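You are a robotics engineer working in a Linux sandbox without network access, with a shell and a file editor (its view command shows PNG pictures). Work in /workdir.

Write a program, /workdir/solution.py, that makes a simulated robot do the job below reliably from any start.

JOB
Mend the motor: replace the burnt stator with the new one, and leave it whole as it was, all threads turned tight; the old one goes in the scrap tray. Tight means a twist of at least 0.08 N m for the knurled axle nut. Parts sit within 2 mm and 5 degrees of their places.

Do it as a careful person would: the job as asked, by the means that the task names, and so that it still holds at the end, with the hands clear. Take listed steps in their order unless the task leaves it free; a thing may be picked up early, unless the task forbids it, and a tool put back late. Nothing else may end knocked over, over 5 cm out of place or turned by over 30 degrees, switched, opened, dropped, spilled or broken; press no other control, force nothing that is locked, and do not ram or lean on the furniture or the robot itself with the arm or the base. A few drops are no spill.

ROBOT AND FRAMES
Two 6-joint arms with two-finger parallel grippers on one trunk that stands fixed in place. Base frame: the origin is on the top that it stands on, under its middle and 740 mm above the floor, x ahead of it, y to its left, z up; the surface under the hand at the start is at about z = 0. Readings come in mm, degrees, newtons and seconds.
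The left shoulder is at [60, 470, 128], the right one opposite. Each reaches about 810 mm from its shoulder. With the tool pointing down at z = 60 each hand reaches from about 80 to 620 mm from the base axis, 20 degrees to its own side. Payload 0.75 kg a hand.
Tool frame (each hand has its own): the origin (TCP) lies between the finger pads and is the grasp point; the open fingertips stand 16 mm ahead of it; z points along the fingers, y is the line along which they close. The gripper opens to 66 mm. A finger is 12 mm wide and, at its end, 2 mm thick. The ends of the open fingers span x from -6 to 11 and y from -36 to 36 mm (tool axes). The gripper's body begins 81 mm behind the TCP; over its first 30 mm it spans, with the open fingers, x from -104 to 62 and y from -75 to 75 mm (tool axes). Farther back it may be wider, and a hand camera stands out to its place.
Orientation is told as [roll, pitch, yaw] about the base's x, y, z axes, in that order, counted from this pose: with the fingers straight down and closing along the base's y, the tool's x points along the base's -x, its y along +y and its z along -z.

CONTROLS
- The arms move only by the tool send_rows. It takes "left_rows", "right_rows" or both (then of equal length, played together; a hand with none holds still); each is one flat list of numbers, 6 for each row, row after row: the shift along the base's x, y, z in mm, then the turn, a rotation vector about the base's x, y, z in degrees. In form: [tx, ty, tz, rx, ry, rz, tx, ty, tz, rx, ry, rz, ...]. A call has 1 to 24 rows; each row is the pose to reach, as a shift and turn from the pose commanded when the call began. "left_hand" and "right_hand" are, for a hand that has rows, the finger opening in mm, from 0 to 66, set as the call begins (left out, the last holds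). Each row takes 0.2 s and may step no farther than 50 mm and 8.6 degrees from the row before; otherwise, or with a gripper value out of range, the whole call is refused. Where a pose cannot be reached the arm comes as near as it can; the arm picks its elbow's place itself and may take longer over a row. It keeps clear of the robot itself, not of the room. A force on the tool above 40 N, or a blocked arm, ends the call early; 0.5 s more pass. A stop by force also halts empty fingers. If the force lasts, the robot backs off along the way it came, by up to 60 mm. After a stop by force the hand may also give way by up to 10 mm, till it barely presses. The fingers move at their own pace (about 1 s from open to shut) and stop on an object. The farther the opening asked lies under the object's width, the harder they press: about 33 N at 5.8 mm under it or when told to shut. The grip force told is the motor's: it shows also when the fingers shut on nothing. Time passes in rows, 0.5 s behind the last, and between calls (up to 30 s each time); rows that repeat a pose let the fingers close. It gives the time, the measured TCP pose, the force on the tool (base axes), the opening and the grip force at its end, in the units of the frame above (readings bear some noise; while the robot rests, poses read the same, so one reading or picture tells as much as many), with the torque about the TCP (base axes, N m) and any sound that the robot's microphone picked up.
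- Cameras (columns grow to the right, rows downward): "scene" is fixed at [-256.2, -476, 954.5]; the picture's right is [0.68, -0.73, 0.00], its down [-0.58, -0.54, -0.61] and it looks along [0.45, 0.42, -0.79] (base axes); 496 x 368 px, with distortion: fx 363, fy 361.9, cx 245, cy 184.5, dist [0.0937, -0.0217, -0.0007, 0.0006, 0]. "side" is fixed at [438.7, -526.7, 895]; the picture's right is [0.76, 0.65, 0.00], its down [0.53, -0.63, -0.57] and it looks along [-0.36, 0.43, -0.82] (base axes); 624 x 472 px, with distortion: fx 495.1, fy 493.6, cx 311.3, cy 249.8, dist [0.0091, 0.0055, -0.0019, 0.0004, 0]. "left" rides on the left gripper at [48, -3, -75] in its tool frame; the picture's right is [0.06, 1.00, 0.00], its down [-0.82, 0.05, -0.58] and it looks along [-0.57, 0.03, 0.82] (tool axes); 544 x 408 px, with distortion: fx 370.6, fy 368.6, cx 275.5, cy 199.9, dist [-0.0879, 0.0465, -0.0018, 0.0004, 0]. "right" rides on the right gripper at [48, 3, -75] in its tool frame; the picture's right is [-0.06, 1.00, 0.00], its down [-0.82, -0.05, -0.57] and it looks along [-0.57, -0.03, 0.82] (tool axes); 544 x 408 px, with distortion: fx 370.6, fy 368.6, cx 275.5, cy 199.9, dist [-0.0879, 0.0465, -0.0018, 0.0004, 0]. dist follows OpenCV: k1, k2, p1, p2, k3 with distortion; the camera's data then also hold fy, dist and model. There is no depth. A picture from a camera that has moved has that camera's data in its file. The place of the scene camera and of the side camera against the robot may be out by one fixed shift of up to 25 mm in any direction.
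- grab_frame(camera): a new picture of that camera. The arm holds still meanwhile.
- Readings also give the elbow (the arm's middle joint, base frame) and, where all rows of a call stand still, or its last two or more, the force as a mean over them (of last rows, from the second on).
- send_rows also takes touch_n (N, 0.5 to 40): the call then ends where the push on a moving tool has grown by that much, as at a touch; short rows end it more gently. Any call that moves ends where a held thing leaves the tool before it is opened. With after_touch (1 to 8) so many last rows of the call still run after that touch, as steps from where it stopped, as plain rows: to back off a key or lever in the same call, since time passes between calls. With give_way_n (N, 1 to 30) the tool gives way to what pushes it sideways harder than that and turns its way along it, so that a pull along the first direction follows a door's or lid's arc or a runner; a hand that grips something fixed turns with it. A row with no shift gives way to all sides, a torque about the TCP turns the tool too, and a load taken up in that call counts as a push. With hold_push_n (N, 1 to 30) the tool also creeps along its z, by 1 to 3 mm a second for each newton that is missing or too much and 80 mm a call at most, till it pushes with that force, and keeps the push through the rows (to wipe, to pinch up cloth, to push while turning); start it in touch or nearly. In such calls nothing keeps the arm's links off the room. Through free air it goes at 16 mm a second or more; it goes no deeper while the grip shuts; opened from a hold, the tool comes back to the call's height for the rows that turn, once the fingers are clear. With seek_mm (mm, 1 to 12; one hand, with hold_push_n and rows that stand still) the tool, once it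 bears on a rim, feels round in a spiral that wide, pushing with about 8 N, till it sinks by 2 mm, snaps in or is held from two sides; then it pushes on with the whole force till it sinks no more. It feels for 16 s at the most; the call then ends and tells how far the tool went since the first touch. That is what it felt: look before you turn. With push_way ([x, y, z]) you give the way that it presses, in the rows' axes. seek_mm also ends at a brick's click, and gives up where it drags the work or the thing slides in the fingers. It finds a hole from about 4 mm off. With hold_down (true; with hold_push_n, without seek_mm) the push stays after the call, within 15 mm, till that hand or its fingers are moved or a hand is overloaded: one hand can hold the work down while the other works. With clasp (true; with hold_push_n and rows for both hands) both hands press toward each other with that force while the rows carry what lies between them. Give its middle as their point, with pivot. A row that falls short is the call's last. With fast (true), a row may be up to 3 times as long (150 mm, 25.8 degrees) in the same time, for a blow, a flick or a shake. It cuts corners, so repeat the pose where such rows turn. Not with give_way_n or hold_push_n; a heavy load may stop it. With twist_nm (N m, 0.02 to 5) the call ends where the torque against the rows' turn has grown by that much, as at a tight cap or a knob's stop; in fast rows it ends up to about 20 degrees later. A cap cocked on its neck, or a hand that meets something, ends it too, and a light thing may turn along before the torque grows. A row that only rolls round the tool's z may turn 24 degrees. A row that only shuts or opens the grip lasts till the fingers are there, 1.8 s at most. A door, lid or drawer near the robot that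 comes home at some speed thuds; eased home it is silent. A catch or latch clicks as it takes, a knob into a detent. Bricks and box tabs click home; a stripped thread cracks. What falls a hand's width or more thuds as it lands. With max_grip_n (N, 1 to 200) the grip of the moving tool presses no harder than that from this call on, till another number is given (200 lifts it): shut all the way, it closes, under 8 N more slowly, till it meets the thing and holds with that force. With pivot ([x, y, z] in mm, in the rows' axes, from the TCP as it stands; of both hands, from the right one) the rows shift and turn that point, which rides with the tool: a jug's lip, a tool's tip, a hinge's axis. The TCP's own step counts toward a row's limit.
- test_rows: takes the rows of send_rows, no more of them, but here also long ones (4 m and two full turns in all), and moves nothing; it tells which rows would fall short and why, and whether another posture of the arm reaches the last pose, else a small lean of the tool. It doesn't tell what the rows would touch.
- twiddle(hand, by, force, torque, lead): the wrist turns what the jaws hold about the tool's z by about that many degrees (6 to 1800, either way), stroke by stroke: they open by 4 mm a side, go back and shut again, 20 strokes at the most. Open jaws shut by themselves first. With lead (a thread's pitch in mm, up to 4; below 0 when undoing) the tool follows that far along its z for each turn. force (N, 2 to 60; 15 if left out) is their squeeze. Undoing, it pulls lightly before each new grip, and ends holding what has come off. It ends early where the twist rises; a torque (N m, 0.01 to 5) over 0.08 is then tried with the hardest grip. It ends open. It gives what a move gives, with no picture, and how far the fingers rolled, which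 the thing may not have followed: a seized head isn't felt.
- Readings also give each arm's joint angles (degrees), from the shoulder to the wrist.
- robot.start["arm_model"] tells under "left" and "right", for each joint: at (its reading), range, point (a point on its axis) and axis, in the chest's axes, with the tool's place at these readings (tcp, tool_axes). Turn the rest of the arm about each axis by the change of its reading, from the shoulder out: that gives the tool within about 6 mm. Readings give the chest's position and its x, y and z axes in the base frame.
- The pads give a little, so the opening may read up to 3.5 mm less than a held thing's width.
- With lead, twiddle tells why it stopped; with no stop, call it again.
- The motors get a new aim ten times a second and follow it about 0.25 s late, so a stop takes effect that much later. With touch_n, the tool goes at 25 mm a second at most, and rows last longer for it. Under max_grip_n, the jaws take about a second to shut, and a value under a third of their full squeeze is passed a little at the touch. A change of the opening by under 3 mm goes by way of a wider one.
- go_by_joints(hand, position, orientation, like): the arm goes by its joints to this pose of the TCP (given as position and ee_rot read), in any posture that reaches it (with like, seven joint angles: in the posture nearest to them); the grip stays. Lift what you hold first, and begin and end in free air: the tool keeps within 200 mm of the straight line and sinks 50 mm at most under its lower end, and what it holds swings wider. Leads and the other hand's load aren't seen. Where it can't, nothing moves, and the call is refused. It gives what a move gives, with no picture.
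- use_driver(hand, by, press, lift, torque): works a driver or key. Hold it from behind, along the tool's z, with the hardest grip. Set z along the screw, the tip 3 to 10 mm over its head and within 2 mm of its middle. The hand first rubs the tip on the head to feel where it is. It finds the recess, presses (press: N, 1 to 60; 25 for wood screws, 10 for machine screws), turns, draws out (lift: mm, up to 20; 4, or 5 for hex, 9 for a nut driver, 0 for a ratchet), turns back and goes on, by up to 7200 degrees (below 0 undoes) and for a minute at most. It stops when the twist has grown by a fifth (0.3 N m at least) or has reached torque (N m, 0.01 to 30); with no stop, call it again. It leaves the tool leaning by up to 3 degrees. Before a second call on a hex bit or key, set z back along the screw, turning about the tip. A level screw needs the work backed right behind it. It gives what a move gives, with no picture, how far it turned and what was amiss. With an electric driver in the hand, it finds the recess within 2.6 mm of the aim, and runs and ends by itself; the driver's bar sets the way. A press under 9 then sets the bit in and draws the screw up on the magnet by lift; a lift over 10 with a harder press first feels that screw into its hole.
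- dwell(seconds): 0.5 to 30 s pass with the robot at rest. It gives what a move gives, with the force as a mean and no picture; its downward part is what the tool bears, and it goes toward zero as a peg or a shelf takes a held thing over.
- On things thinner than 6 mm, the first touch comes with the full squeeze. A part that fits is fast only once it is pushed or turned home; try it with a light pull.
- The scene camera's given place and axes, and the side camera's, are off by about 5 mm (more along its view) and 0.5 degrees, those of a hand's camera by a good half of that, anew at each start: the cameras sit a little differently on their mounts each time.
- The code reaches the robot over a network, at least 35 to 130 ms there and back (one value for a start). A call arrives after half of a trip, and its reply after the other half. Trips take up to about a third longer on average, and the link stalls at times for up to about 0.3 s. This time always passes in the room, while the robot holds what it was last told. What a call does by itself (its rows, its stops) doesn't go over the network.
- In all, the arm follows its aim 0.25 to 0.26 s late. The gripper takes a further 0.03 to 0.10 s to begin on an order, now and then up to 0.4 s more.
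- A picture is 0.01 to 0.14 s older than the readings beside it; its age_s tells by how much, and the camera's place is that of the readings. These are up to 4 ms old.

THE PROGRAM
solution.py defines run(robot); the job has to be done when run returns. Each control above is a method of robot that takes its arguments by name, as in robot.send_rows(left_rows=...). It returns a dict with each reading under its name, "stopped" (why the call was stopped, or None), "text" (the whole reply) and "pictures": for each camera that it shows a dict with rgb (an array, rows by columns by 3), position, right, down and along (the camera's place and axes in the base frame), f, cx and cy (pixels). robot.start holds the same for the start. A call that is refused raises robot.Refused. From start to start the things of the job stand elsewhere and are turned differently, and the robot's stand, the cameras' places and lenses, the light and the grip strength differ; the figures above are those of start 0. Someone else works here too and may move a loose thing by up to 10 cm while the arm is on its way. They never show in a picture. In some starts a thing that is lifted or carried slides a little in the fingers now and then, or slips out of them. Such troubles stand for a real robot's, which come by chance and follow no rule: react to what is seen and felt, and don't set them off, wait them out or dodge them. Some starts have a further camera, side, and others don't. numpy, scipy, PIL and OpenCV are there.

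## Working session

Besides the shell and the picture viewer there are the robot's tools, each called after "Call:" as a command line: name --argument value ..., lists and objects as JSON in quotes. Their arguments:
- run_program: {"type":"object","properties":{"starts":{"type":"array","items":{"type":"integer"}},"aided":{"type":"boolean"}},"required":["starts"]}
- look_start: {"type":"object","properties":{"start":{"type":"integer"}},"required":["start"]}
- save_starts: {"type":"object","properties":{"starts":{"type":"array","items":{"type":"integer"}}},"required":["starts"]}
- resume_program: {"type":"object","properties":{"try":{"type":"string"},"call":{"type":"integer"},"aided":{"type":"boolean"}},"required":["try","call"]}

Start 0 reads:
time_s: 0.0
left_position: [300.3, 470.5, 325.7]
left_ee_rot: [0.0, 0.5, 0.0]
left_force: [-0.1, -0.2, -0.4]
left_torque: [0.0, -0.04, 0.01]
left_grip_width: 66.1
left_grip_force: 0.1
left_joint angles: [-0.1, -19.2, 0.0, 90.8, 0.0, 108.9, -0.2]
left_elbow: [20.9, 471.2, 431.3]
right_position: [318.5, -351.3, 325.7]
right_ee_rot: [-0.2, 0.1, 0.0]
right_force: [0.2, -0.1, 0.3]
right_torque: [-0.02, 0.04, -0.02]
right_grip_width: 66.2
right_grip_force: 0.0
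right_joint angles: [24.8, -11.3, 0.0, 83.5, -0.1, 108.0, 24.7]
right_elbow: [60.3, -469.8, 435.2]
chest position: [-0.1, -0.2, 128.2]
chest axes: [[1.0, 0.0, 0.0], [0.0, 1.0, 0.0], [0.0, 0.0, 1.0]]
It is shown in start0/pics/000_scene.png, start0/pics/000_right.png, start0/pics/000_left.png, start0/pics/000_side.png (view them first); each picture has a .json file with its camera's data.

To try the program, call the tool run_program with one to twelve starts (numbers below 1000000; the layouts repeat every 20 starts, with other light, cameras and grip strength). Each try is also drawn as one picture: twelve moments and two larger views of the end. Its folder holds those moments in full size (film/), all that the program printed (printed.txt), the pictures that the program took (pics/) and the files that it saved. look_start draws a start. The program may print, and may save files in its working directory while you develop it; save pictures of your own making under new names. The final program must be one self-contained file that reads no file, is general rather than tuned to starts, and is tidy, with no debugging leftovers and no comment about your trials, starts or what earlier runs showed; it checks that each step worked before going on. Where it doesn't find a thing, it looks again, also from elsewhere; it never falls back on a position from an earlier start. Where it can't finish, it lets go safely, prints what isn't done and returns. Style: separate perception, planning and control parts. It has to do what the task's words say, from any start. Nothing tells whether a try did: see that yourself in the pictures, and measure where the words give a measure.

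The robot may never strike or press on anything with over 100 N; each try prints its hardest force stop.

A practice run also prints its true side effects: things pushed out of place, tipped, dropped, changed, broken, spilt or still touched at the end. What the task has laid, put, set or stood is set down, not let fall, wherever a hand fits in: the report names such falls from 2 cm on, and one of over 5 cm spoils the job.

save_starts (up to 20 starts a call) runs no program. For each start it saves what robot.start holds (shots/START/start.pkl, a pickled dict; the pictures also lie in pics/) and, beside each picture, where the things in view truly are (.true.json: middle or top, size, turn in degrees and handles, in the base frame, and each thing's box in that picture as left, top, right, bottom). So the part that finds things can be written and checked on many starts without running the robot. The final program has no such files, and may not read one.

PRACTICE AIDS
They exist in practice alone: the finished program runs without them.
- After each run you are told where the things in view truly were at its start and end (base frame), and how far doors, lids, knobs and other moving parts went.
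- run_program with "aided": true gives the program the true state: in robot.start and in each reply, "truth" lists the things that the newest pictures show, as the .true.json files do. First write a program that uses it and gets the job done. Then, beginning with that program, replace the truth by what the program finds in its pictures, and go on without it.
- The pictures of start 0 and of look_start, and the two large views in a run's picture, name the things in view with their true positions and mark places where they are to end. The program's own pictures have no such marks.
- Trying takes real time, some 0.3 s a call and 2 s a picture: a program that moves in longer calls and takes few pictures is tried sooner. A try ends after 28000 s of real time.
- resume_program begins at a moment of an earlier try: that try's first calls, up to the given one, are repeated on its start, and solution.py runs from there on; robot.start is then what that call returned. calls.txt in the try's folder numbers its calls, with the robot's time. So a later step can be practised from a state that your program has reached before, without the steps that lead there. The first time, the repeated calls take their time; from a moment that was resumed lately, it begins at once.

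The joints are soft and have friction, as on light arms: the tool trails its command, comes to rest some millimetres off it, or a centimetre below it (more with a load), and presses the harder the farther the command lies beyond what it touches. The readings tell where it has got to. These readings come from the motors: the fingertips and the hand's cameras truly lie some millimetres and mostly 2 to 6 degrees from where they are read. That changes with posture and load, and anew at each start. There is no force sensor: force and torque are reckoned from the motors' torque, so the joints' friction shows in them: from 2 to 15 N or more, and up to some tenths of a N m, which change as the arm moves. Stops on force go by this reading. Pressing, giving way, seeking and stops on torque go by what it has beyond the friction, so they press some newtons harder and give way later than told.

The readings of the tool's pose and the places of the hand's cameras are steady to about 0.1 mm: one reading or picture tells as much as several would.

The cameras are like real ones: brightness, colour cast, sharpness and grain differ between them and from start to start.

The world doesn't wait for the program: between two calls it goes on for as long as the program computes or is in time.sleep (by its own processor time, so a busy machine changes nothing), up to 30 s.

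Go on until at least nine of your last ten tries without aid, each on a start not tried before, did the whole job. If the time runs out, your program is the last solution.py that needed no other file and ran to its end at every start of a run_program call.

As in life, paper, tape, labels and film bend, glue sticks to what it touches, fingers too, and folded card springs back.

```bash
cd /workdir; ls -laR . | head -50; cat start0/pics/*.json; nproc; free -g; python3 -V
```

```text
.:
total 16
drwxr-xr-x  4 agent agent 4096 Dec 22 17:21 .
drwxr-xr-x 22 root  root  4096 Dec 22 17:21 ..
drwxr-xr-x  2 agent agent 4096 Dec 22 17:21 pics
drwxr-xr-x  3 agent agent 4096 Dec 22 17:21 start0

./pics:
total 8
drwxr-xr-x 2 agent agent 4096 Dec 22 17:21 .
drwxr-xr-x 4 agent agent 4096 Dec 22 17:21 ..

./start0:
total 12
drwxr-xr-x 3 agent agent 4096 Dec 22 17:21 .
drwxr-xr-x 4 agent agent 4096 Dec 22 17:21 ..
drwxr-xr-x 2 agent agent 4096 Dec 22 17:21 pics

./start0/pics:
total 1160
drwxr-xr-x 2 agent agent   4096 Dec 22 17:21 .
drwxr-xr-x 3 agent agent   4096 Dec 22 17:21 ..
-rw-r--r-- 1 agent agent    275 Jan  1  1970 000_left.json
-rw-r--r-- 1 agent agent 237994 Jan  1  1970 000_left.png
-rw-r--r-- 1 agent agent    276 Jan  1  1970 000_right.json
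-rw-r--r-- 1 agent agent 243977 Jan  1  1970 000_right.png
-rw-r--r-- 1 agent agent    275 Jan  1  1970 000_scene.json
-rw-r--r-- 1 agent agent 267366 Jan  1  1970 000_scene.png
-rw-r--r-- 1 agent agent    270 Jan  1  1970 000_side.json
-rw-r--r-- 1 agent agent 404200 Jan  1  1970 000_side.png
{"position": [254.9, 466.9, 402.9], "right": [-0.0588, 0.9982, -0.0001], "down": [0.8218, 0.0486, 0.5677], "along": [0.5667, 0.0333, -0.8233], "f": 370.6, "cx": 275.5, "cy": 199.9, "fy": 368.6, "dist": [-0.0879, 0.0465, -0.0018, 0.0004, 0], "model": "radial", "age_s": 0.044}{"position": [271.4, -349.1, 400.5], "right": [0.0594, 0.9983, -0.004], "down": [0.8181, -0.0464, 0.5731], "along": [0.5719, -0.0373, -0.8194], "f": 370.6, "cx": 275.5, "cy": 199.9, "fy": 368.6, "dist": [-0.0879, 0.0465, -0.0018, 0.0004, 0], "model": "radial", "age_s": 0.039}{"position": [-256.2, -476.0, 954.5], "right": [0.6818, -0.7316, 0.0], "down": [-0.5776, -0.5383, -0.6138], "along": [0.449, 0.4185, -0.7895], "f": 363.0, "cx": 245.0, "cy": 184.5, "fy": 361.9, "dist": [0.0937, -0.0217, -0.0007, 0.0006, 0], "model": "radial", "age_s": 0.087}{"position": [438.7, -526.7, 895.0], "right": [0.7636, 0.6457, 0.0], "down": [0.5327, -0.63, -0.5652], "along": [-0.3649, 0.4316, -0.825], "f": 495.1, "cx": 311.3, "cy": 249.8, "fy": 493.6, "dist": [0.0091, 0.0055, -0.0019, 0.0004, 0], "model": "radial", "age_s": 0.084}2
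               total        used        free      shared  buff/cache   available
Mem:               3           0           3           0           0           3
Swap:              0           0           0
Python 3.13.15
```

View /workdir/start0/pics/000_scene.png

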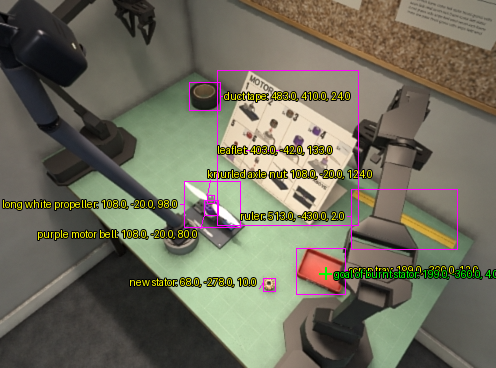

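View /workdir/start0/pics/000_side.png

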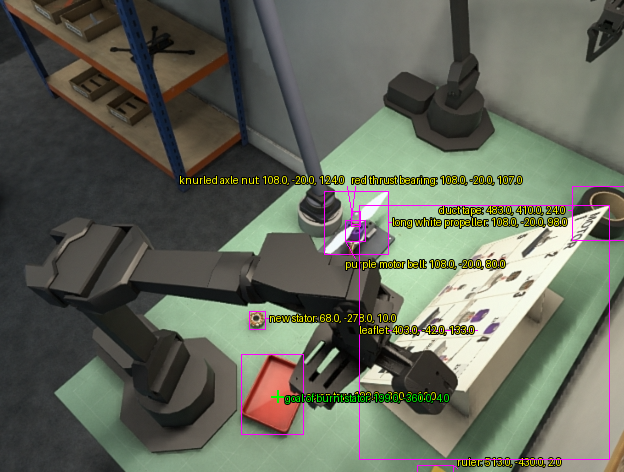

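View /workdir/start0/pics/000_right.png

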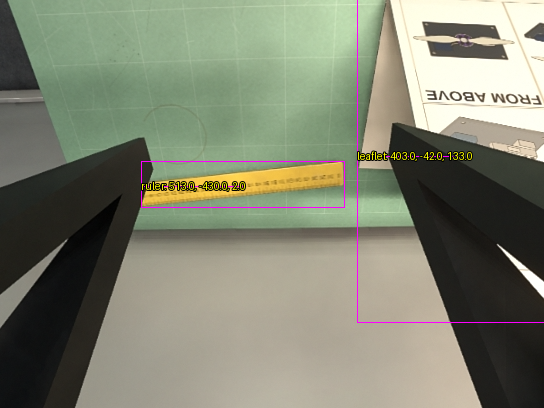

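View /workdir/start0/pics/000_left.png

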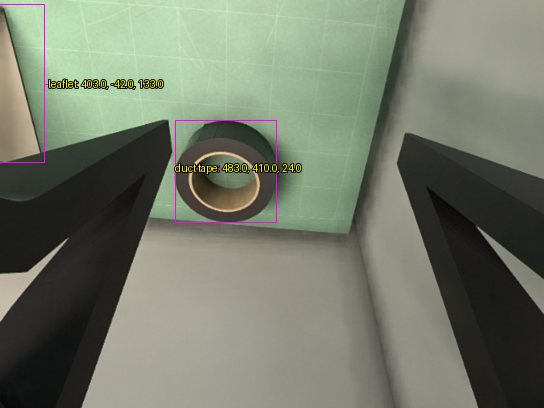

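Call:
save_starts --starts '[0,1,2,3,4,5,6,7,8,9,10,11,12,13,14,15,16,17,18,19]'

```text
shots/0: start.pkl, pics/000_scene.true.json, pics/000_right.true.json, pics/000_left.true.json, pics/000_side.true.json
shots/1: start.pkl, pics/000_scene.true.json, pics/000_right.true.json, pics/000_left.true.json, pics/000_side.true.json
shots/2: start.pkl, pics/000_scene.true.json, pics/000_right.true.json, pics/000_left.true.json, pics/000_side.true.json
shots/3: start.pkl, pics/000_scene.true.json, pics/000_right.true.json, pics/000_left.true.json, pics/000_side.true.json
shots/4: start.pkl, pics/000_scene.true.json, pics/000_right.true.json, pics/000_left.true.json, pics/000_side.true.json
shots/5: start.pkl, pics/000_scene.true.json, pics/000_right.true.json, pics/000_left.true.json, pics/000_side.true.json
shots/6: start.pkl, pics/000_scene.true.json, pics/000_right.true.json, pics/000_left.true.json, pics/000_side.true.json
shots/7: start.pkl, pics/000_scene.true.json, pics/000_right.true.json, pics/000_left.true.json, pics/000_side.true.json
shots/8: start.pkl, pics/000_scene.true.json, pics/000_right.true.json, pics/000_left.true.json, pics/000_side.true.json
shots/9: start.pkl, pics/000_scene.true.json, pics/000_right.true.json, pics/000_left.true.json, pics/000_side.true.json
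shots/10: start.pkl, pics/000_scene.true.json, pics/000_right.true.json, pics/000_left.true.json, pics/000_side.true.json
shots/11: start.pkl, pics/000_scene.true.json, pics/000_right.true.json, pics/000_left.true.json, pics/000_side.true.json
shots/12: start.pkl, pics/000_scene.true.json, pics/000_right.true.json, pics/000_left.true.json, pics/000_side.true.json
shots/13: start.pkl, pics/000_scene.true.json, pics/000_right.true.json, pics/000_left.true.json, pics/000_side.true.json
shots/14: start.pkl, pics/000_scene.true.json, pics/000_right.true.json, pics/000_left.true.json, pics/000_side.true.json
shots/15: start.pkl, pics/000_scene.true.json, pics/000_right.true.json, pics/000_left.true.json, pics/000_side.true.json
shots/16: start.pkl, pics/000_scene.true.json, pics/000_right.true.json, pics/000_left.true.json, pics/000_side.true.json
shots/17: start.pkl, pics/000_scene.true.json, pics/000_right.true.json, pics/000_left.true.json, pics/000_side.true.json
shots/18: start.pkl, pics/000_scene.true.json, pics/000_right.true.json, pics/000_left.true.json, pics/000_side.true.json
shots/19: start.pkl, pics/000_scene.true.json, pics/000_right.true.json, pics/000_left.true.json, pics/000_side.true.json
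```

```bash
cd /workdir; ls -la shots/0 shots/0/pics; cat shots/0/pics/000_scene.true.json; echo; python3 -c "
import pickle
d=pickle.load(open('shots/0/start.pkl','rb'))
for k,v in d.items():
    if k=='pictures':
        for c,p in v.items(): print(c,{a:(b.shape if a=='rgb' else b) for a,b in p.items()})
    else: print(k,v)
"; pip list 2>/dev/null
```

```text
shots/0:
total 2716
drwxr-xr-x  3 agent agent    4096 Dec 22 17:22 .
drwxr-xr-x 22 agent agent    4096 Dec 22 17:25 ..
drwxr-xr-x  2 agent agent    4096 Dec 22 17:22 pics
-rw-r--r--  1 agent agent 2768288 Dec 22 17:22 start.pkl

shots/0/pics:
total 1196
drwxr-xr-x 2 agent agent   4096 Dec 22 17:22 .
drwxr-xr-x 3 agent agent   4096 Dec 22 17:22 ..
-rw-r--r-- 1 agent agent    275 Jan  1  1970 000_left.json
-rw-r--r-- 1 agent agent 250063 Jan  1  1970 000_left.png
-rw-r--r-- 1 agent agent   1435 Jan  1  1970 000_left.true.json
-rw-r--r-- 1 agent agent    276 Jan  1  1970 000_right.json
-rw-r--r-- 1 agent agent 257403 Jan  1  1970 000_right.png
-rw-r--r-- 1 agent agent   1438 Jan  1  1970 000_right.true.json
-rw-r--r-- 1 agent agent    275 Jan  1  1970 000_scene.json
-rw-r--r-- 1 agent agent 261277 Jan  1  1970 000_scene.png
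-rw-r--r-- 1 agent agent   1611 Jan  1  1970 000_scene.true.json
-rw-r--r-- 1 agent agent    270 Jan  1  1970 000_side.json
-rw-r--r-- 1 agent agent 407211 Jan  1  1970 000_side.png
-rw-r--r-- 1 agent agent   1642 Jan  1  1970 000_side.true.json
{"time_s": 0.0, "things": [{"name": "new stator", "centre": [68.0, -278.0, 10.0], "size": [31.0, 31.0, 19.0], "yaw": 81.0, "tilt": 0, "foot_top_z": [0.0, 19.0], "box": [263, 278, 275, 291]}, {"name": "purple motor bell", "centre": [108.0, -20.0, 80.0], "size": [38.0, 38.0, 26.0], "yaw": -90.0, "tilt": 0, "foot_top_z": [67.0, 93.0], "box": [204, 200, 218, 215]}, {"name": "long white propeller", "centre": [108.0, -20.0, 98.0], "size": [228.0, 24.0, 10.0], "yaw": -90.0, "tilt": 0, "foot_top_z": [93.0, 103.0], "box": [184, 181, 240, 227]}, {"name": "red thrust bearing", "centre": [108.0, -20.0, 107.0], "size": [18.0, 18.0, 8.0], "yaw": -90.0, "tilt": 0, "foot_top_z": [103.0, 111.0]}, {"name": "knurled axle nut", "centre": [108.0, -20.0, 124.0], "size": [18.0, 18.0, 24.0], "yaw": -90.0, "tilt": 0, "foot_top_z": [111.0, 136.0], "box": [207, 195, 214, 203]}, {"name": "scrap tray", "top": [199.0, -360.0, 4.0], "size": [106.0, 76.0], "yaw": -73.0}, {"name": "scrap tray", "centre": [199.0, -360.0, 12.0], "size": [120.0, 90.0, 24.0], "yaw": -73.0, "tilt": 0, "foot_top_z": [0.0, 24.0], "box": [296, 248, 345, 294]}, {"name": "duct tape", "centre": [483.0, 410.0, 24.0], "size": [115.0, 115.0, 48.0], "yaw": -60.0, "tilt": 0, "foot_top_z": [0.0, 48.0], "box": [189, 82, 220, 110]}, {"name": "ruler", "centre": [513.0, -430.0, 2.0], "size": [312.0, 34.0, 3.0], "yaw": -84.0, "tilt": 0, "foot_top_z": [0.0, 3.0], "box": [351, 189, 457, 249]}, {"name": "leaflet", "centre": [403.0, -42.0, 133.0], "size": [420.0, 193.0, 265.0], "yaw": -93.0, "tilt": 0, "foot_top_z":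 [0.0, 265.0], "box": [217, 70, 358, 225]}]}
stopped None
text time_s: 0.0
left_position: [300.3, 470.5, 325.7]
left_ee_rot: [0.0, 0.5, 0.0]
left_force: [-0.1, -0.2, -0.4]
left_torque: [0.0, -0.04, 0.01]
left_grip_width: 66.1
left_grip_force: 0.1
left_joint angles: [-0.1, -19.2, 0.0, 90.8, 0.0, 108.9, -0.2]
left_elbow: [20.9, 471.2, 431.3]
right_position: [318.5, -351.3, 325.7]
right_ee_rot: [-0.2, 0.1, 0.0]
right_force: [0.2, -0.1, 0.3]
right_torque: [-0.02, 0.04, -0.02]
right_grip_width: 66.2
right_grip_force: 0.0
right_joint angles: [24.8, -11.3, 0.0, 83.5, -0.1, 108.0, 24.7]
right_elbow: [60.3, -469.8, 435.2]
chest position: [-0.1, -0.2, 128.2]
chest axes: [[1.0, 0.0, 0.0], [0.0, 1.0, 0.0], [0.0, 0.0, 1.0]]
time_s 0.0
left_position [300.3, 470.5, 325.7]
left_ee_rot [0.0, 0.5, 0.0]
left_force [-0.1, -0.2, -0.4]
left_torque [0.0, -0.04, 0.01]
left_grip_width 66.1
left_grip_force 0.1
left_joint angles [-0.1, -19.2, 0.0, 90.8, 0.0, 108.9, -0.2]
left_elbow [20.9, 471.2, 431.3]
right_position [318.5, -351.3, 325.7]
right_ee_rot [-0.2, 0.1, 0.0]
right_force [0.2, -0.1, 0.3]
right_torque [-0.02, 0.04, -0.02]
right_grip_width 66.2
right_grip_force 0.0
right_joint angles [24.8, -11.3, 0.0, 83.5, -0.1, 108.0, 24.7]
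right_elbow [60.3, -469.8, 435.2]
chest position [-0.1, -0.2, 128.2]
chest axes [[1.0, 0.0, 0.0], [0.0, 1.0, 0.0], [0.0, 0.0, 1.0]]
scene {'position': array([-256.2, -476. ,  954.5]), 'right': array([ 0.6818, -0.7316,  0.    ]), 'down': array([-0.5776, -0.5383, -0.6138]), 'along': array([ 0.449 ,  0.4185, -0.7895]), 'f': 363.0, 'cx': 245.0, 'cy': 184.5, 'fy': 361.9, 'dist': array([ 0.0937, -0.0217, -0.0007,  0.0006,  0.    ]), 'model': 'radial', 'age_s': 0.087, 'rgb': (368, 496, 3)}
right {'position': array([ 271.4, -349.1,  400.5]), 'right': array([ 0.0594,  0.9983, -0.004 ]), 'down': array([ 0.8181, -0.0464,  0.5731]), 'along': array([ 0.5719, -0.0373, -0.8194]), 'f': 370.6, 'cx': 275.5, 'cy': 199.9, 'fy': 368.6, 'dist': array([-0.0879,  0.0465, -0.0018,  0.0004,  0.    ]), 'model': 'radial', 'age_s': 0.039, 'rgb': (408, 544, 3)}
left {'position': array([254.9, 466.9, 402.9]), 'right': array([-5.880e-02,  9.982e-01, -1.000e-04]), 'down': array([0.8218, 0.0486, 0.5677]), 'along': array([ 0.5667,  0.0333, -0.8233]), 'f': 370.6, 'cx': 275.5, 'cy': 199.9, 'fy': 368.6, 'dist': array([-0.0879,  0.0465, -0.0018,  0.0004,  0.    ]), 'model': 'radial', 'age_s': 0.044, 'rgb': (408, 544, 3)}
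side {'position': array([ 438.7, -526.7,  895. ]), 'right': array([0.7636, 0.6457, 0.    ]), 'down': array([ 0.5327, -0.63  , -0.5652]), 'along': array([-0.3649,  0.4316, -0.825 ]), 'f': 495.1, 'cx': 311.3, 'cy': 249.8, 'fy': 493.6, 'dist': array([ 0.0091,  0.0055, -0.0019,  0.0004,  0.    ]), 'model': 'radial', 'age_s': 0.084, 'rgb': (472, 624, 3)}
arm_model {'left': {'at': [-0.13, -19.21, 0.0, 90.83, 0.03, 108.91, -0.2], 'range': [[-175.0, 175.0], [-104.0, 70.0], [0.0, 0.0], [2.0, 178.0], [-175.0, 175.0], [-105.0, 126.0], [-175.0, 175.0]], 'point': [[60.0, 470.0, -48.0], [60.0, 470.0, 0.0], [60.0, 470.0, 0.0], [17.5, 469.9, 302.9], [207.3, 470.3, 366.0], [302.2, 470.6, 397.5], [301.3, 470.5, 292.8]], 'axis': [[0.0, 0.0, -1.0], [-0.0023, 1.0, 0.0], [0.0, 0.0, 0.0], [-0.0023, 1.0, 0.0], [-0.949, -0.0022, -0.3153], [-0.0021, 1.0, -0.0005], [0.0092, 0.0005, 1.0]], 'slides': [False, False, False, False, False, False, False], 'tcp': [300.5, 470.4, 197.8], 'tool_axes': [[-1.0, 0.0006, 0.0084], [0.0006, 1.0, -0.0005], [-0.0084, -0.0005, -1.0]]}, 'right': {'at': [24.8, -11.28, 0.0, 83.48, -0.13, 108.05, 24.67], 'range': [[-175.0, 175.0], [-104.0, 70.0], [0.0, 0.0], [2.0, 178.0], [-175.0, 175.0], [-105.0, 126.0], [-175.0, 175.0]], 'point': [[60.0, -470.0, -48.0], [60.0, -470.0, 0.0], [60.0, -470.0, 0.0], [59.7, -470.1, 305.9], [232.6, -390.2, 367.0], [319.0, -350.3, 397.6], [318.7, -350.7, 292.8]], 'axis': [[0.0, 0.0, 1.0], [-0.4195, 0.9078, 0.0], [0.0, 0.0, 0.0], [-0.4195, 0.9078, 0.0], [0.8643, 0.3994, 0.3057], [-0.4188, 0.9081, -0.0021], [-0.0031, -0.0037, -1.0]], 'slides': [False, False, False, False, False, False, False], 'tcp': [318.5, -351.1, 197.8], 'tool_axes': [[-1.0, -0.0008, 0.0023], [-0.0008, 1.0, -0.0037], [-0.0023, -0.0037, -1.0]]}}
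```

```bash
cd /workdir; python3 -c "
import pickle,json,glob
for s in range(20):
    d=pickle.load(open(f'shots/{s}/start.pkl','rb'))
    print('==',s,[k for k in d], d['left_position'],d['right_position']) if s==0 else print('==',s,[k for k in d if k in('side','scene')], d['left_position'],d['right_position'],d['chest position'],d['chest axes'], d['scene']['position'], d['scene']['rgb'].shape,d['right']['rgb'].shape)
    T={}
    for f in glob.glob(f'shots/{s}/pics/*.true.json'):
        for t in json.load(open(f))['things']:
            T[t['name']]=t
    for n,t in T.items(): print('   ',n,t.get('centre'),t['size'],t['yaw'],t.get('foot_top_z'))
"
```

```text
== 0 ['stopped', 'text', 'time_s', 'left_position', 'left_ee_rot', 'left_force', 'left_torque', 'left_grip_width', 'left_grip_force', 'left_joint angles', 'left_elbow', 'right_position', 'right_ee_rot', 'right_force', 'right_torque', 'right_grip_width', 'right_grip_force', 'right_joint angles', 'right_elbow', 'chest position', 'chest axes', 'pictures', 'arm_model'] [300.3, 470.5, 325.7] [318.5, -351.3, 325.7]
    new stator [68.0, -278.0, 10.0] [31.0, 31.0, 19.0] 81.0 [0.0, 19.0]
    purple motor bell [108.0, -20.0, 80.0] [38.0, 38.0, 26.0] -90.0 [67.0, 93.0]
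    long white propeller [108.0, -20.0, 98.0] [228.0, 24.0, 10.0] -90.0 [93.0, 103.0]
    red thrust bearing [108.0, -20.0, 107.0] [18.0, 18.0, 8.0] -90.0 [103.0, 111.0]
    knurled axle nut [108.0, -20.0, 124.0] [18.0, 18.0, 24.0] -90.0 [111.0, 136.0]
    scrap tray [199.0, -360.0, 12.0] [120.0, 90.0, 24.0] -73.0 [0.0, 24.0]
    duct tape [483.0, 410.0, 24.0] [115.0, 115.0, 48.0] -60.0 [0.0, 48.0]
    ruler [513.0, -430.0, 2.0] [312.0, 34.0, 3.0] -84.0 [0.0, 3.0]
    leaflet [403.0, -42.0, 133.0] [420.0, 193.0, 265.0] -93.0 [0.0, 265.0]Traceback (most recent call last):
  File "<string>", line 5, in <module>
    print('==',s,[k for k in d], d['left_position'],d['right_position']) if s==0 else print('==',s,[k for k in d if k in('side','scene')], d['left_position'],d['right_position'],d['chest position'],d['chest axes'], d['scene']['position'], d['scene']['rgb'].shape,d['right']['rgb'].shape)
                                                                                                                                                                                                                       ~^^^^^^^^^
KeyError: 'scene'
```

```bash
cd /workdir; python3 -c "
import pickle,json,glob
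for s in range(20):
    d=pickle.load(open(f'shots/{s}/start.pkl','rb'))
    P=d['pictures']
    print('==',s,list(P), d['left_position'],d['right_position'],d['chest position'], P['scene']['position'], P['scene']['rgb'].shape,P['right']['rgb'].shape,P['right']['f'], P['side']['position'] if 'side' in P else None)
    T={}
    for f in glob.glob(f'shots/{s}/pics/*.true.json'):
        for t in json.load(open(f))['things']:
            T[t['name']]=t
    for n,t in T.items(): print('   ',n,t.get('centre'),t['size'],t['yaw'],t.get('foot_top_z'))
"
```

```text
== 0 ['scene', 'right', 'left', 'side'] [300.3, 470.5, 325.7] [318.5, -351.3, 325.7] [-0.1, -0.2, 128.2] [-256.2 -476.   954.5] (368, 496, 3) (408, 544, 3) 370.6 [ 438.7 -526.7  895. ]
    new stator [68.0, -278.0, 10.0] [31.0, 31.0, 19.0] 81.0 [0.0, 19.0]
    purple motor bell [108.0, -20.0, 80.0] [38.0, 38.0, 26.0] -90.0 [67.0, 93.0]
    long white propeller [108.0, -20.0, 98.0] [228.0, 24.0, 10.0] -90.0 [93.0, 103.0]
    red thrust bearing [108.0, -20.0, 107.0] [18.0, 18.0, 8.0] -90.0 [103.0, 111.0]
    knurled axle nut [108.0, -20.0, 124.0] [18.0, 18.0, 24.0] -90.0 [111.0, 136.0]
    scrap tray [199.0, -360.0, 12.0] [120.0, 90.0, 24.0] -73.0 [0.0, 24.0]
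    duct tape [483.0, 410.0, 24.0] [115.0, 115.0, 48.0] -60.0 [0.0, 48.0]
    ruler [513.0, -430.0, 2.0] [312.0, 34.0, 3.0] -84.0 [0.0, 3.0]
    leaflet [403.0, -42.0, 133.0] [420.0, 193.0, 265.0] -93.0 [0.0, 265.0]
== 1 ['scene', 'right', 'left', 'side'] [300.1, 469.9, 327.0] [291.3, -300.7, 330.8] [-0.0, 0.1, 128.0] [-391.6 -407.4  776.7] (368, 496, 3) (408, 544, 3) 370.6 [-687.6 -713.5 1415.1]
    new stator [75.0, -188.0, 10.0] [31.0, 31.0, 19.0] 140.0 [0.0, 19.0]
    purple motor bell [108.0, -20.0, 80.0] [38.0, 38.0, 26.0] -90.0 [67.0, 93.0]
    long white propeller [108.0, -20.0, 98.0] [228.0, 24.0, 10.0] -90.0 [93.0, 103.0]
    red thrust bearing [108.0, -20.0, 107.0] [18.0, 18.0, 8.0] -90.0 [103.0, 111.0]
    knurled axle nut [108.0, -20.0, 124.0] [18.0, 18.0, 24.0] -90.0 [111.0, 136.0]
    scrap tray [169.0, -174.0, 12.0] [120.0, 90.0, 24.0] 94.0 [0.0, 24.0]
    duct tape [483.0, 410.0, 24.0] [115.0, 115.0, 48.0] -60.0 [0.0, 48.0]
    leaflet [408.0, -33.0, 133.0] [420.0, 193.0, 265.0] -96.0 [0.0, 265.0]
    ruler [513.0, -430.0, 2.0] [312.0, 34.0, 3.0] -84.0 [0.0, 3.0]
== 2 ['scene', 'right', 'left', 'side'] [396.5, 470.0, 283.6] [348.6, -363.5, 287.9] [0.1, 0.1, 128.0] [-335.5 -586.   732.3] (368, 496, 3) (408, 544, 3) 370.6 [-559.1  512.2  681.3]
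    new stator [201.0, -100.0, 10.0] [31.0, 31.0, 19.0] -170.0 [0.0, 19.0]
    purple motor bell [108.0, 30.0, 80.0] [38.0, 38.0, 26.0] -90.0 [67.0, 93.0]
    long white propeller [108.0, 30.0, 98.0] [228.0, 24.0, 10.0] -90.0 [93.0, 103.0]
    red thrust bearing [108.0, 30.0, 107.0] [18.0, 18.0, 8.0] -90.0 [103.0, 111.0]
    knurled axle nut [108.0, 30.0, 124.0] [18.0, 18.0, 24.0] -90.0 [111.0, 136.0]
    scrap tray [65.0, -165.0, 12.0] [120.0, 90.0, 24.0] -121.0 [0.0, 24.0]
    duct tape [483.0, 460.0, 24.0] [115.0, 115.0, 48.0] -60.0 [0.0, 48.0]
    ruler [513.0, -380.0, 2.0] [312.0, 34.0, 3.0] -84.0 [0.0, 3.0]
    leaflet [384.0, 96.0, 133.0] [420.0, 193.0, 265.0] -80.0 [0.0, 265.0]
== 3 ['scene', 'right', 'left', 'side'] [396.9, 469.7, 282.7] [307.8, -447.1, 288.1] [0.1, 0.1, 127.7] [-417.3 -502.4  786.4] (368, 496, 3) (408, 544, 3) 370.6 [-918.3 -959.8 1122.3]
    new stator [138.0, -145.0, 10.0] [31.0, 31.0, 19.0] 45.0 [0.0, 19.0]
    purple motor bell [158.0, 30.0, 80.0] [38.0, 38.0, 26.0] -90.0 [67.0, 93.0]
    long white propeller [158.0, 30.0, 98.0] [228.0, 24.0, 10.0] -90.0 [93.0, 103.0]
    red thrust bearing [158.0, 30.0, 107.0] [18.0, 18.0, 8.0] -90.0 [103.0, 111.0]
    knurled axle nut [158.0, 30.0, 124.0] [18.0, 18.0, 24.0] -90.0 [111.0, 136.0]
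    scrap tray [247.0, -308.0, 12.0] [120.0, 90.0, 24.0] -56.0 [0.0, 24.0]
    duct tape [533.0, 460.0, 24.0] [115.0, 115.0, 48.0] -60.0 [0.0, 48.0]
    ruler [563.0, -380.0, 2.0] [312.0, 34.0, 3.0] -84.0 [0.0, 3.0]
== 4 ['scene', 'right', 'left', 'side'] [396.6, 469.9, 284.1] [317.2, -273.3, 287.1] [-0.1, 0.1, 128.0] [-209.9 -448.2  833.2] (368, 496, 3) (408, 544, 3) 370.6 [-521.4 -887.  1355. ]
    new stator [197.0, -103.0, 10.0] [31.0, 31.0, 19.0] 152.0 [0.0, 19.0]
    purple motor bell [158.0, 30.0, 80.0] [38.0, 38.0, 26.0] -90.0 [67.0, 93.0]
    long white propeller [158.0, 30.0, 98.0] [228.0, 24.0, 10.0] -90.0 [93.0, 103.0]
    red thrust bearing [158.0, 30.0, 107.0] [18.0, 18.0, 8.0] -90.0 [103.0, 111.0]
    knurled axle nut [158.0, 30.0, 124.0] [18.0, 18.0, 24.0] -90.0 [111.0, 136.0]
    scrap tray [179.0, -254.0, 12.0] [120.0, 90.0, 24.0] -80.0 [0.0, 24.0]
    duct tape [533.0, 460.0, 24.0] [115.0, 115.0, 48.0] -60.0 [0.0, 48.0]
    ruler [563.0, -380.0, 2.0] [312.0, 34.0, 3.0] -84.0 [0.0, 3.0]
    leaflet [387.0, 87.0, 133.0] [420.0, 193.0, 265.0] -96.0 [0.0, 265.0]
== 5 ['scene', 'right', 'left', 'side'] [300.4, 470.6, 325.4] [280.5, -310.6, 359.7] [-0.1, -0.1, 128.0] [-286.4 -390.1  857.2] (368, 496, 3) (408, 544, 3) 370.6 [-411.2  487.7  810.5]
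    new stator [40.0, -192.0, 10.0] [31.0, 31.0, 19.0] -11.0 [0.0, 19.0]
    purple motor bell [158.0, 30.0, 80.0] [38.0, 38.0, 26.0] -90.0 [67.0, 93.0]
    long white propeller [158.0, 30.0, 98.0] [228.0, 24.0, 10.0] -90.0 [93.0, 103.0]
    red thrust bearing [158.0, 30.0, 107.0] [18.0, 18.0, 8.0] -90.0 [103.0, 111.0]
    knurled axle nut [158.0, 30.0, 124.0] [18.0, 18.0, 24.0] -90.0 [111.0, 136.0]
    scrap tray [188.0, -180.0, 12.0] [120.0, 90.0, 24.0] -15.0 [0.0, 24.0]
    duct tape [533.0, 460.0, 24.0] [115.0, 115.0, 48.0] -60.0 [0.0, 48.0]
== 6 ['scene', 'right', 'left', 'side'] [396.8, 470.6, 283.2] [347.4, -407.7, 287.9] [-0.0, -0.0, 128.0] [-184.9  458.2  969.3] (368, 496, 3) (408, 544, 3) 370.6 [-118.4 -449.   966.6]
    new stator [171.0, -188.0, 10.0] [31.0, 31.0, 19.0] 124.0 [0.0, 19.0]
    purple motor bell [158.0, -20.0, 80.0] [38.0, 38.0, 26.0] -90.0 [67.0, 93.0]
    long white propeller [158.0, -20.0, 98.0] [228.0, 24.0, 10.0] -90.0 [93.0, 103.0]
    red thrust bearing [158.0, -20.0, 107.0] [18.0, 18.0, 8.0] -90.0 [103.0, 111.0]
    knurled axle nut [158.0, -20.0, 124.0] [18.0, 18.0, 24.0] -90.0 [111.0, 136.0]
    scrap tray [183.0, -320.0, 12.0] [120.0, 90.0, 24.0] -92.0 [0.0, 24.0]
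    duct tape [533.0, 410.0, 24.0] [115.0, 115.0, 48.0] -60.0 [0.0, 48.0]
    ruler [563.0, -430.0, 2.0] [312.0, 34.0, 3.0] -84.0 [0.0, 3.0]
== 7 ['scene', 'right', 'left', 'side'] [300.5, 469.7, 326.0] [262.5, -359.4, 349.0] [0.1, 0.2, 127.9] [-307.3 -428.4  851.5] (368, 496, 3) (408, 544, 3) 370.6 [-381.5  462.4  854.7]
    new stator [173.0, -133.0, 10.0] [31.0, 31.0, 19.0] -32.0 [0.0, 19.0]
    purple motor bell [158.0, -20.0, 80.0] [38.0, 38.0, 26.0] -90.0 [67.0, 93.0]
    long white propeller [158.0, -20.0, 98.0] [228.0, 24.0, 10.0] -90.0 [93.0, 103.0]
    red thrust bearing [158.0, -20.0, 107.0] [18.0, 18.0, 8.0] -90.0 [103.0, 111.0]
    knurled axle nut [158.0, -20.0, 124.0] [18.0, 18.0, 24.0] -90.0 [111.0, 136.0]
    scrap tray [145.0, -246.0, 12.0] [120.0, 90.0, 24.0] -44.0 [0.0, 24.0]
    duct tape [533.0, 410.0, 24.0] [115.0, 115.0, 48.0] -60.0 [0.0, 48.0]
    leaflet [385.0, -28.0, 133.0] [420.0, 193.0, 265.0] -83.0 [0.0, 265.0]
== 8 ['scene', 'right', 'left', 'side'] [300.0, 470.5, 326.2] [287.4, -360.7, 338.2] [0.1, -0.2, 128.0] [-436.1 -396.1  810.2] (368, 496, 3) (408, 544, 3) 370.6 [-905.6 -764.5 1265.3]
    new stator [127.0, -93.0, 10.0] [31.0, 31.0, 19.0] -7.0 [0.0, 19.0]
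    purple motor bell [158.0, 30.0, 80.0] [38.0, 38.0, 26.0] -90.0 [67.0, 93.0]
    long white propeller [158.0, 30.0, 98.0] [228.0, 24.0, 10.0] -90.0 [93.0, 103.0]
    red thrust bearing [158.0, 30.0, 107.0] [18.0, 18.0, 8.0] -90.0 [103.0, 111.0]
    knurled axle nut [158.0, 30.0, 124.0] [18.0, 18.0, 24.0] -90.0 [111.0, 136.0]
    scrap tray [144.0, -330.0, 12.0] [120.0, 90.0, 24.0] -68.0 [0.0, 24.0]
    duct tape [533.0, 460.0, 24.0] [115.0, 115.0, 48.0] -60.0 [0.0, 48.0]
    ruler [563.0, -380.0, 2.0] [312.0, 34.0, 3.0] -84.0 [0.0, 3.0]
== 9 ['scene', 'right', 'left', 'side'] [396.6, 471.0, 284.8] [314.3, -339.8, 288.0] [-0.0, 0.1, 127.9] [-293.2  511.7  874.9] (368, 496, 3) (408, 544, 3) 370.6 [ -74.4 -430.5  941.6]
    new stator [219.0, -99.0, 10.0] [31.0, 31.0, 19.0] 89.0 [0.0, 19.0]
    purple motor bell [158.0, 30.0, 80.0] [38.0, 38.0, 26.0] -90.0 [67.0, 93.0]
    long white propeller [158.0, 30.0, 98.0] [228.0, 24.0, 10.0] -90.0 [93.0, 103.0]
    red thrust bearing [158.0, 30.0, 107.0] [18.0, 18.0, 8.0] -90.0 [103.0, 111.0]
    knurled axle nut [158.0, 30.0, 124.0] [18.0, 18.0, 24.0] -90.0 [111.0, 136.0]
    scrap tray [132.0, -189.0, 12.0] [120.0, 90.0, 24.0] -177.0 [0.0, 24.0]
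    duct tape [533.0, 460.0, 24.0] [115.0, 115.0, 48.0] -60.0 [0.0, 48.0]
    leaflet [377.0, -69.0, 133.0] [420.0, 193.0, 265.0] -81.0 [0.0, 265.0]
    ruler [563.0, -380.0, 2.0] [312.0, 34.0, 3.0] -84.0 [0.0, 3.0]
== 10 ['scene', 'right', 'left', 'side'] [277.2, 85.7, 285.0] [310.6, -170.1, 285.9] [0.0, -0.2, 128.0] [-231.8  340.   827.6] (368, 496, 3) (408, 544, 3) 370.6 [ -66.4 -483.6  804.5]
    new stator [277.0, 12.0, 10.0] [31.0, 31.0, 19.0] 103.0 [0.0, 19.0]
    purple motor bell [158.0, 30.0, 80.0] [38.0, 38.0, 26.0] -90.0 [67.0, 93.0]
    long white propeller [158.0, 30.0, 98.0] [228.0, 24.0, 10.0] -90.0 [93.0, 103.0]
    red thrust bearing [158.0, 30.0, 107.0] [18.0, 18.0, 8.0] -90.0 [103.0, 111.0]
    knurled axle nut [158.0, 30.0, 124.0] [18.0, 18.0, 24.0] -90.0 [111.0, 136.0]
    burnt stator [158.0, 30.0, 76.0] [31.0, 31.0, 19.0] -90.0 [66.0, 85.0]
    scrap tray [195.0, -175.0, 12.0] [120.0, 90.0, 24.0] -98.0 [0.0, 24.0]
    leaflet [430.0, 83.0, 133.0] [420.0, 193.0, 265.0] -91.0 [0.0, 265.0]
    ruler [563.0, -380.0, 2.0] [312.0, 34.0, 3.0] -84.0 [0.0, 3.0]
== 11 ['scene', 'right', 'left', 'side'] [396.5, 470.8, 283.7] [275.9, -404.4, 288.0] [0.0, 0.1, 127.9] [-335.7  416.4  960.7] (368, 496, 3) (408, 544, 3) 370.6 [-113.8 -645.   844.6]
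    new stator [195.0, -160.0, 10.0] [31.0, 31.0, 19.0] -29.0 [0.0, 19.0]
    purple motor bell [108.0, -20.0, 80.0] [38.0, 38.0, 26.0] -90.0 [67.0, 93.0]
    long white propeller [108.0, -20.0, 98.0] [228.0, 24.0, 10.0] -90.0 [93.0, 103.0]
    red thrust bearing [108.0, -20.0, 107.0] [18.0, 18.0, 8.0] -90.0 [103.0, 111.0]
    knurled axle nut [108.0, -20.0, 124.0] [18.0, 18.0, 24.0] -90.0 [111.0, 136.0]
    scrap tray [73.0, -202.0, 12.0] [120.0, 90.0, 24.0] 26.0 [0.0, 24.0]
    duct tape [483.0, 410.0, 24.0] [115.0, 115.0, 48.0] -60.0 [0.0, 48.0]
    ruler [513.0, -430.0, 2.0] [312.0, 34.0, 3.0] -84.0 [0.0, 3.0]
== 12 ['scene', 'right', 'left', 'side'] [300.4, 470.4, 326.1] [273.2, -380.4, 351.0] [0.0, 0.1, 127.9] [-506.1 -480.8  687.5] (368, 496, 3) (408, 544, 3) 370.6 [-292.1  456.2  945.2]
    new stator [87.0, -179.0, 10.0] [31.0, 31.0, 19.0] 132.0 [0.0, 19.0]
    purple motor bell [158.0, 30.0, 80.0] [38.0, 38.0, 26.0] -90.0 [67.0, 93.0]
    long white propeller [158.0, 30.0, 98.0] [228.0, 24.0, 10.0] -90.0 [93.0, 103.0]
    red thrust bearing [158.0, 30.0, 107.0] [18.0, 18.0, 8.0] -90.0 [103.0, 111.0]
    knurled axle nut [158.0, 30.0, 124.0] [18.0, 18.0, 24.0] -90.0 [111.0, 136.0]
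    burnt stator [158.0, 30.0, 76.0] [31.0, 31.0, 19.0] -90.0 [66.0, 85.0]
    scrap tray [223.0, -194.0, 12.0] [120.0, 90.0, 24.0] 72.0 [0.0, 24.0]
    duct tape [533.0, 460.0, 24.0] [115.0, 115.0, 48.0] -60.0 [0.0, 48.0]
    leaflet [408.0, 115.0, 133.0] [420.0, 193.0, 265.0] -92.0 [0.0, 265.0]
== 13 ['scene', 'right', 'left', 'side'] [300.3, 469.8, 327.7] [285.3, -306.6, 331.6] [0.1, 0.0, 128.0] [-359.2 -492.8  666.5] (368, 496, 3) (408, 544, 3) 370.6 [-308.2  426.6  895.6]
    new stator [113.0, -200.0, 10.0] [31.0, 31.0, 19.0] -174.0 [0.0, 19.0]
    purple motor bell [158.0, 30.0, 80.0] [38.0, 38.0, 26.0] -90.0 [67.0, 93.0]
    long white propeller [158.0, 30.0, 98.0] [228.0, 24.0, 10.0] -90.0 [93.0, 103.0]
    red thrust bearing [158.0, 30.0, 107.0] [18.0, 18.0, 8.0] -90.0 [103.0, 111.0]
    knurled axle nut [158.0, 30.0, 124.0] [18.0, 18.0, 24.0] -90.0 [111.0, 136.0]
    burnt stator [158.0, 30.0, 76.0] [31.0, 31.0, 19.0] -90.0 [66.0, 85.0]
    scrap tray [225.0, -221.0, 12.0] [120.0, 90.0, 24.0] 174.0 [0.0, 24.0]
    duct tape [533.0, 460.0, 24.0] [115.0, 115.0, 48.0] -60.0 [0.0, 48.0]
    ruler [563.0, -380.0, 2.0] [312.0, 34.0, 3.0] -84.0 [0.0, 3.0]
== 14 ['scene', 'right', 'left', 'side'] [300.4, 470.6, 325.5] [288.3, -303.2, 341.2] [0.1, -0.1, 128.0] [-240.7 -520.7  722.1] (368, 496, 3) (408, 544, 3) 370.6 [-1023.4  -750.3   992.9]
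    new stator [197.0, -117.0, 10.0] [31.0, 31.0, 19.0] -111.0 [0.0, 19.0]
    purple motor bell [158.0, 30.0, 80.0] [38.0, 38.0, 26.0] -90.0 [67.0, 93.0]
    long white propeller [158.0, 30.0, 98.0] [228.0, 24.0, 10.0] -90.0 [93.0, 103.0]
    red thrust bearing [158.0, 30.0, 107.0] [18.0, 18.0, 8.0] -90.0 [103.0, 111.0]
    knurled axle nut [158.0, 30.0, 124.0] [18.0, 18.0, 24.0] -90.0 [111.0, 136.0]
    scrap tray [140.0, -248.0, 12.0] [120.0, 90.0, 24.0] -94.0 [0.0, 24.0]
    duct tape [533.0, 460.0, 24.0] [115.0, 115.0, 48.0] -60.0 [0.0, 48.0]
    ruler [563.0, -380.0, 2.0] [312.0, 34.0, 3.0] -84.0 [0.0, 3.0]
    leaflet [419.0, 30.0, 133.0] [420.0, 193.0, 265.0] -102.0 [0.0, 265.0]
== 15 ['scene', 'right', 'left', 'side'] [396.7, 470.7, 281.2] [381.9, -413.5, 286.4] [-0.1, 0.1, 128.0] [-472.1 -426.3  771.6] (368, 496, 3) (408, 544, 3) 370.6 [-956.3 -789.1 1214.7]
    new stator [112.0, -179.0, 10.0] [31.0, 31.0, 19.0] -162.0 [0.0, 19.0]
    purple motor bell [158.0, 30.0, 80.0] [38.0, 38.0, 26.0] -90.0 [67.0, 93.0]
    long white propeller [158.0, 30.0, 98.0] [228.0, 24.0, 10.0] -90.0 [93.0, 103.0]
    red thrust bearing [158.0, 30.0, 107.0] [18.0, 18.0, 8.0] -90.0 [103.0, 111.0]
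    knurled axle nut [158.0, 30.0, 124.0] [18.0, 18.0, 24.0] -90.0 [111.0, 136.0]
    scrap tray [237.0, -193.0, 12.0] [120.0, 90.0, 24.0] -34.0 [0.0, 24.0]
    duct tape [533.0, 460.0, 24.0] [115.0, 115.0, 48.0] -60.0 [0.0, 48.0]
    ruler [563.0, -380.0, 2.0] [312.0, 34.0, 3.0] -84.0 [0.0, 3.0]
    leaflet [391.0, 121.0, 133.0] [420.0, 193.0, 265.0] -105.0 [0.0, 265.0]
== 16 ['scene', 'right', 'left', 'side'] [396.8, 470.7, 283.4] [338.0, -456.7, 287.9] [0.1, 0.0, 128.1] [-413.1  460.7  864.1] (368, 496, 3) (408, 544, 3) 370.6 [ -79.9 -673.8  861.8]
    new stator [137.0, -117.0, 10.0] [31.0, 31.0, 19.0] -112.0 [0.0, 19.0]
    purple motor bell [108.0, 30.0, 80.0] [38.0, 38.0, 26.0] -90.0 [67.0, 93.0]
    long white propeller [108.0, 30.0, 98.0] [228.0, 24.0, 10.0] -90.0 [93.0, 103.0]
    red thrust bearing [108.0, 30.0, 107.0] [18.0, 18.0, 8.0] -90.0 [103.0, 111.0]
    knurled axle nut [108.0, 30.0, 124.0] [18.0, 18.0, 24.0] -90.0 [111.0, 136.0]
    scrap tray [285.0, -250.0, 12.0] [120.0, 90.0, 24.0] -113.0 [0.0, 24.0]
    duct tape [483.0, 460.0, 24.0] [115.0, 115.0, 48.0] -60.0 [0.0, 48.0]
    ruler [513.0, -380.0, 2.0] [312.0, 34.0, 3.0] -84.0 [0.0, 3.0]
    leaflet [364.0, 89.0, 133.0] [420.0, 193.0, 265.0] -76.0 [0.0, 265.0]
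== 17 ['scene', 'right', 'left', 'side'] [300.2, 469.9, 326.2] [250.5, -335.2, 370.8] [-0.0, -0.0, 128.1] [-303.3  463.5  914. ] (368, 496, 3) (408, 544, 3) 370.6 [-128.2 -446.5  910.9]
    new stator [190.0, -70.0, 10.0] [31.0, 31.0, 19.0] 149.0 [0.0, 19.0]
    purple motor bell [108.0, 30.0, 80.0] [38.0, 38.0, 26.0] -90.0 [67.0, 93.0]
    long white propeller [108.0, 30.0, 98.0] [228.0, 24.0, 10.0] -90.0 [93.0, 103.0]
    red thrust bearing [108.0, 30.0, 107.0] [18.0, 18.0, 8.0] -90.0 [103.0, 111.0]
    knurled axle nut [108.0, 30.0, 124.0] [18.0, 18.0, 24.0] -90.0 [111.0, 136.0]
    scrap tray [136.0, -252.0, 12.0] [120.0, 90.0, 24.0] -144.0 [0.0, 24.0]
    duct tape [483.0, 460.0, 24.0] [115.0, 115.0, 48.0] -60.0 [0.0, 48.0]
== 18 ['scene', 'right', 'left', 'side'] [396.7, 469.5, 306.7] [287.3, -304.8, 310.5] [0.2, 0.0, 128.0] [-392.3 -511.5  762.6] (368, 496, 3) (408, 544, 3) 370.6 [-771.7 -985.6 1202.3]
    new stator [0.0, -155.0, 10.0] [31.0, 31.0, 19.0] 130.0 [0.0, 19.0]
    purple motor bell [158.0, 30.0, 80.0] [38.0, 38.0, 26.0] -90.0 [67.0, 93.0]
    long white propeller [158.0, 30.0, 98.0] [228.0, 24.0, 10.0] -90.0 [93.0, 103.0]
    red thrust bearing [158.0, 30.0, 107.0] [18.0, 18.0, 8.0] -90.0 [103.0, 111.0]
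    knurled axle nut [158.0, 30.0, 124.0] [18.0, 18.0, 24.0] -90.0 [111.0, 136.0]
    scrap tray [149.0, -175.0, 12.0] [120.0, 90.0, 24.0] 103.0 [0.0, 24.0]
    duct tape [533.0, 460.0, 24.0] [115.0, 115.0, 48.0] -60.0 [0.0, 48.0]
    ruler [563.0, -380.0, 2.0] [312.0, 34.0, 3.0] -84.0 [0.0, 3.0]
    leaflet [368.0, 66.0, 133.0] [420.0, 193.0, 265.0] -95.0 [0.0, 265.0]
== 19 ['scene', 'right', 'left', 'side'] [300.4, 469.8, 326.7] [242.1, -341.2, 386.6] [-0.1, -0.0, 128.1] [-126.2 -541.7  899.2] (368, 496, 3) (408, 544, 3) 370.6 [-383.3  462.3  902.6]
    new stator [106.0, -262.0, 10.0] [31.0, 31.0, 19.0] -6.0 [0.0, 19.0]
    purple motor bell [158.0, -20.0, 80.0] [38.0, 38.0, 26.0] -90.0 [67.0, 93.0]
    long white propeller [158.0, -20.0, 98.0] [228.0, 24.0, 10.0] -90.0 [93.0, 103.0]
    red thrust bearing [158.0, -20.0, 107.0] [18.0, 18.0, 8.0] -90.0 [103.0, 111.0]
    knurled axle nut [158.0, -20.0, 124.0] [18.0, 18.0, 24.0] -90.0 [111.0, 136.0]
    scrap tray [201.0, -313.0, 12.0] [120.0, 90.0, 24.0] -74.0 [0.0, 24.0]
    duct tape [533.0, 410.0, 24.0] [115.0, 115.0, 48.0] -60.0 [0.0, 48.0]
```

```bash
cd /workdir; mkdir -p v; cat > mont.py <<'E'
import sys
from PIL import Image, ImageDraw
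def mont(files,out,cols=3,scale=1.0,crop=None):
    ims=[Image.open(f).convert('RGB') for f in files]
    if crop: ims=[i.crop(crop) for i in ims]
    ims=[i.resize((int(i.width*scale),int(i.height*scale)),Image.LANCZOS) for i in ims]
    w=max(i.width for i in ims);h=max(i.height for i in ims)
    rows=(len(ims)+cols-1)//cols
    M=Image.new('RGB',(w*cols,h*rows))
    d=ImageDraw.Draw(M)
    for k,i in enumerate(ims):
        M.paste(i,((k%cols)*w,(k//cols)*h))
        d.text(((k%cols)*w+3,(k//cols)*h+3),'/'.join(files[k].split('/')[-3:]),fill=(255,255,0))
    M.save(out)
if __name__=='__main__':
    out=sys.argv[1];cols=int(sys.argv[2]);scale=float(sys.argv[3])
    a=sys.argv[4:];crop=None
    if a[0].startswith('crop='):
        crop=tuple(map(int,a[0][5:].split(',')));a=a[1:]
    mont(a,out,cols,scale,crop)
E
python3 mont.py v/a.png 3 1 shots/{1,2,3,6,10,12,16,17,18}/pics/000_scene.png; python3 mont.py v/b.png 2 1.3 shots/10/pics/000_{left,right,side}.png shots/9/pics/000_side.png
```

```text
(no output)
```

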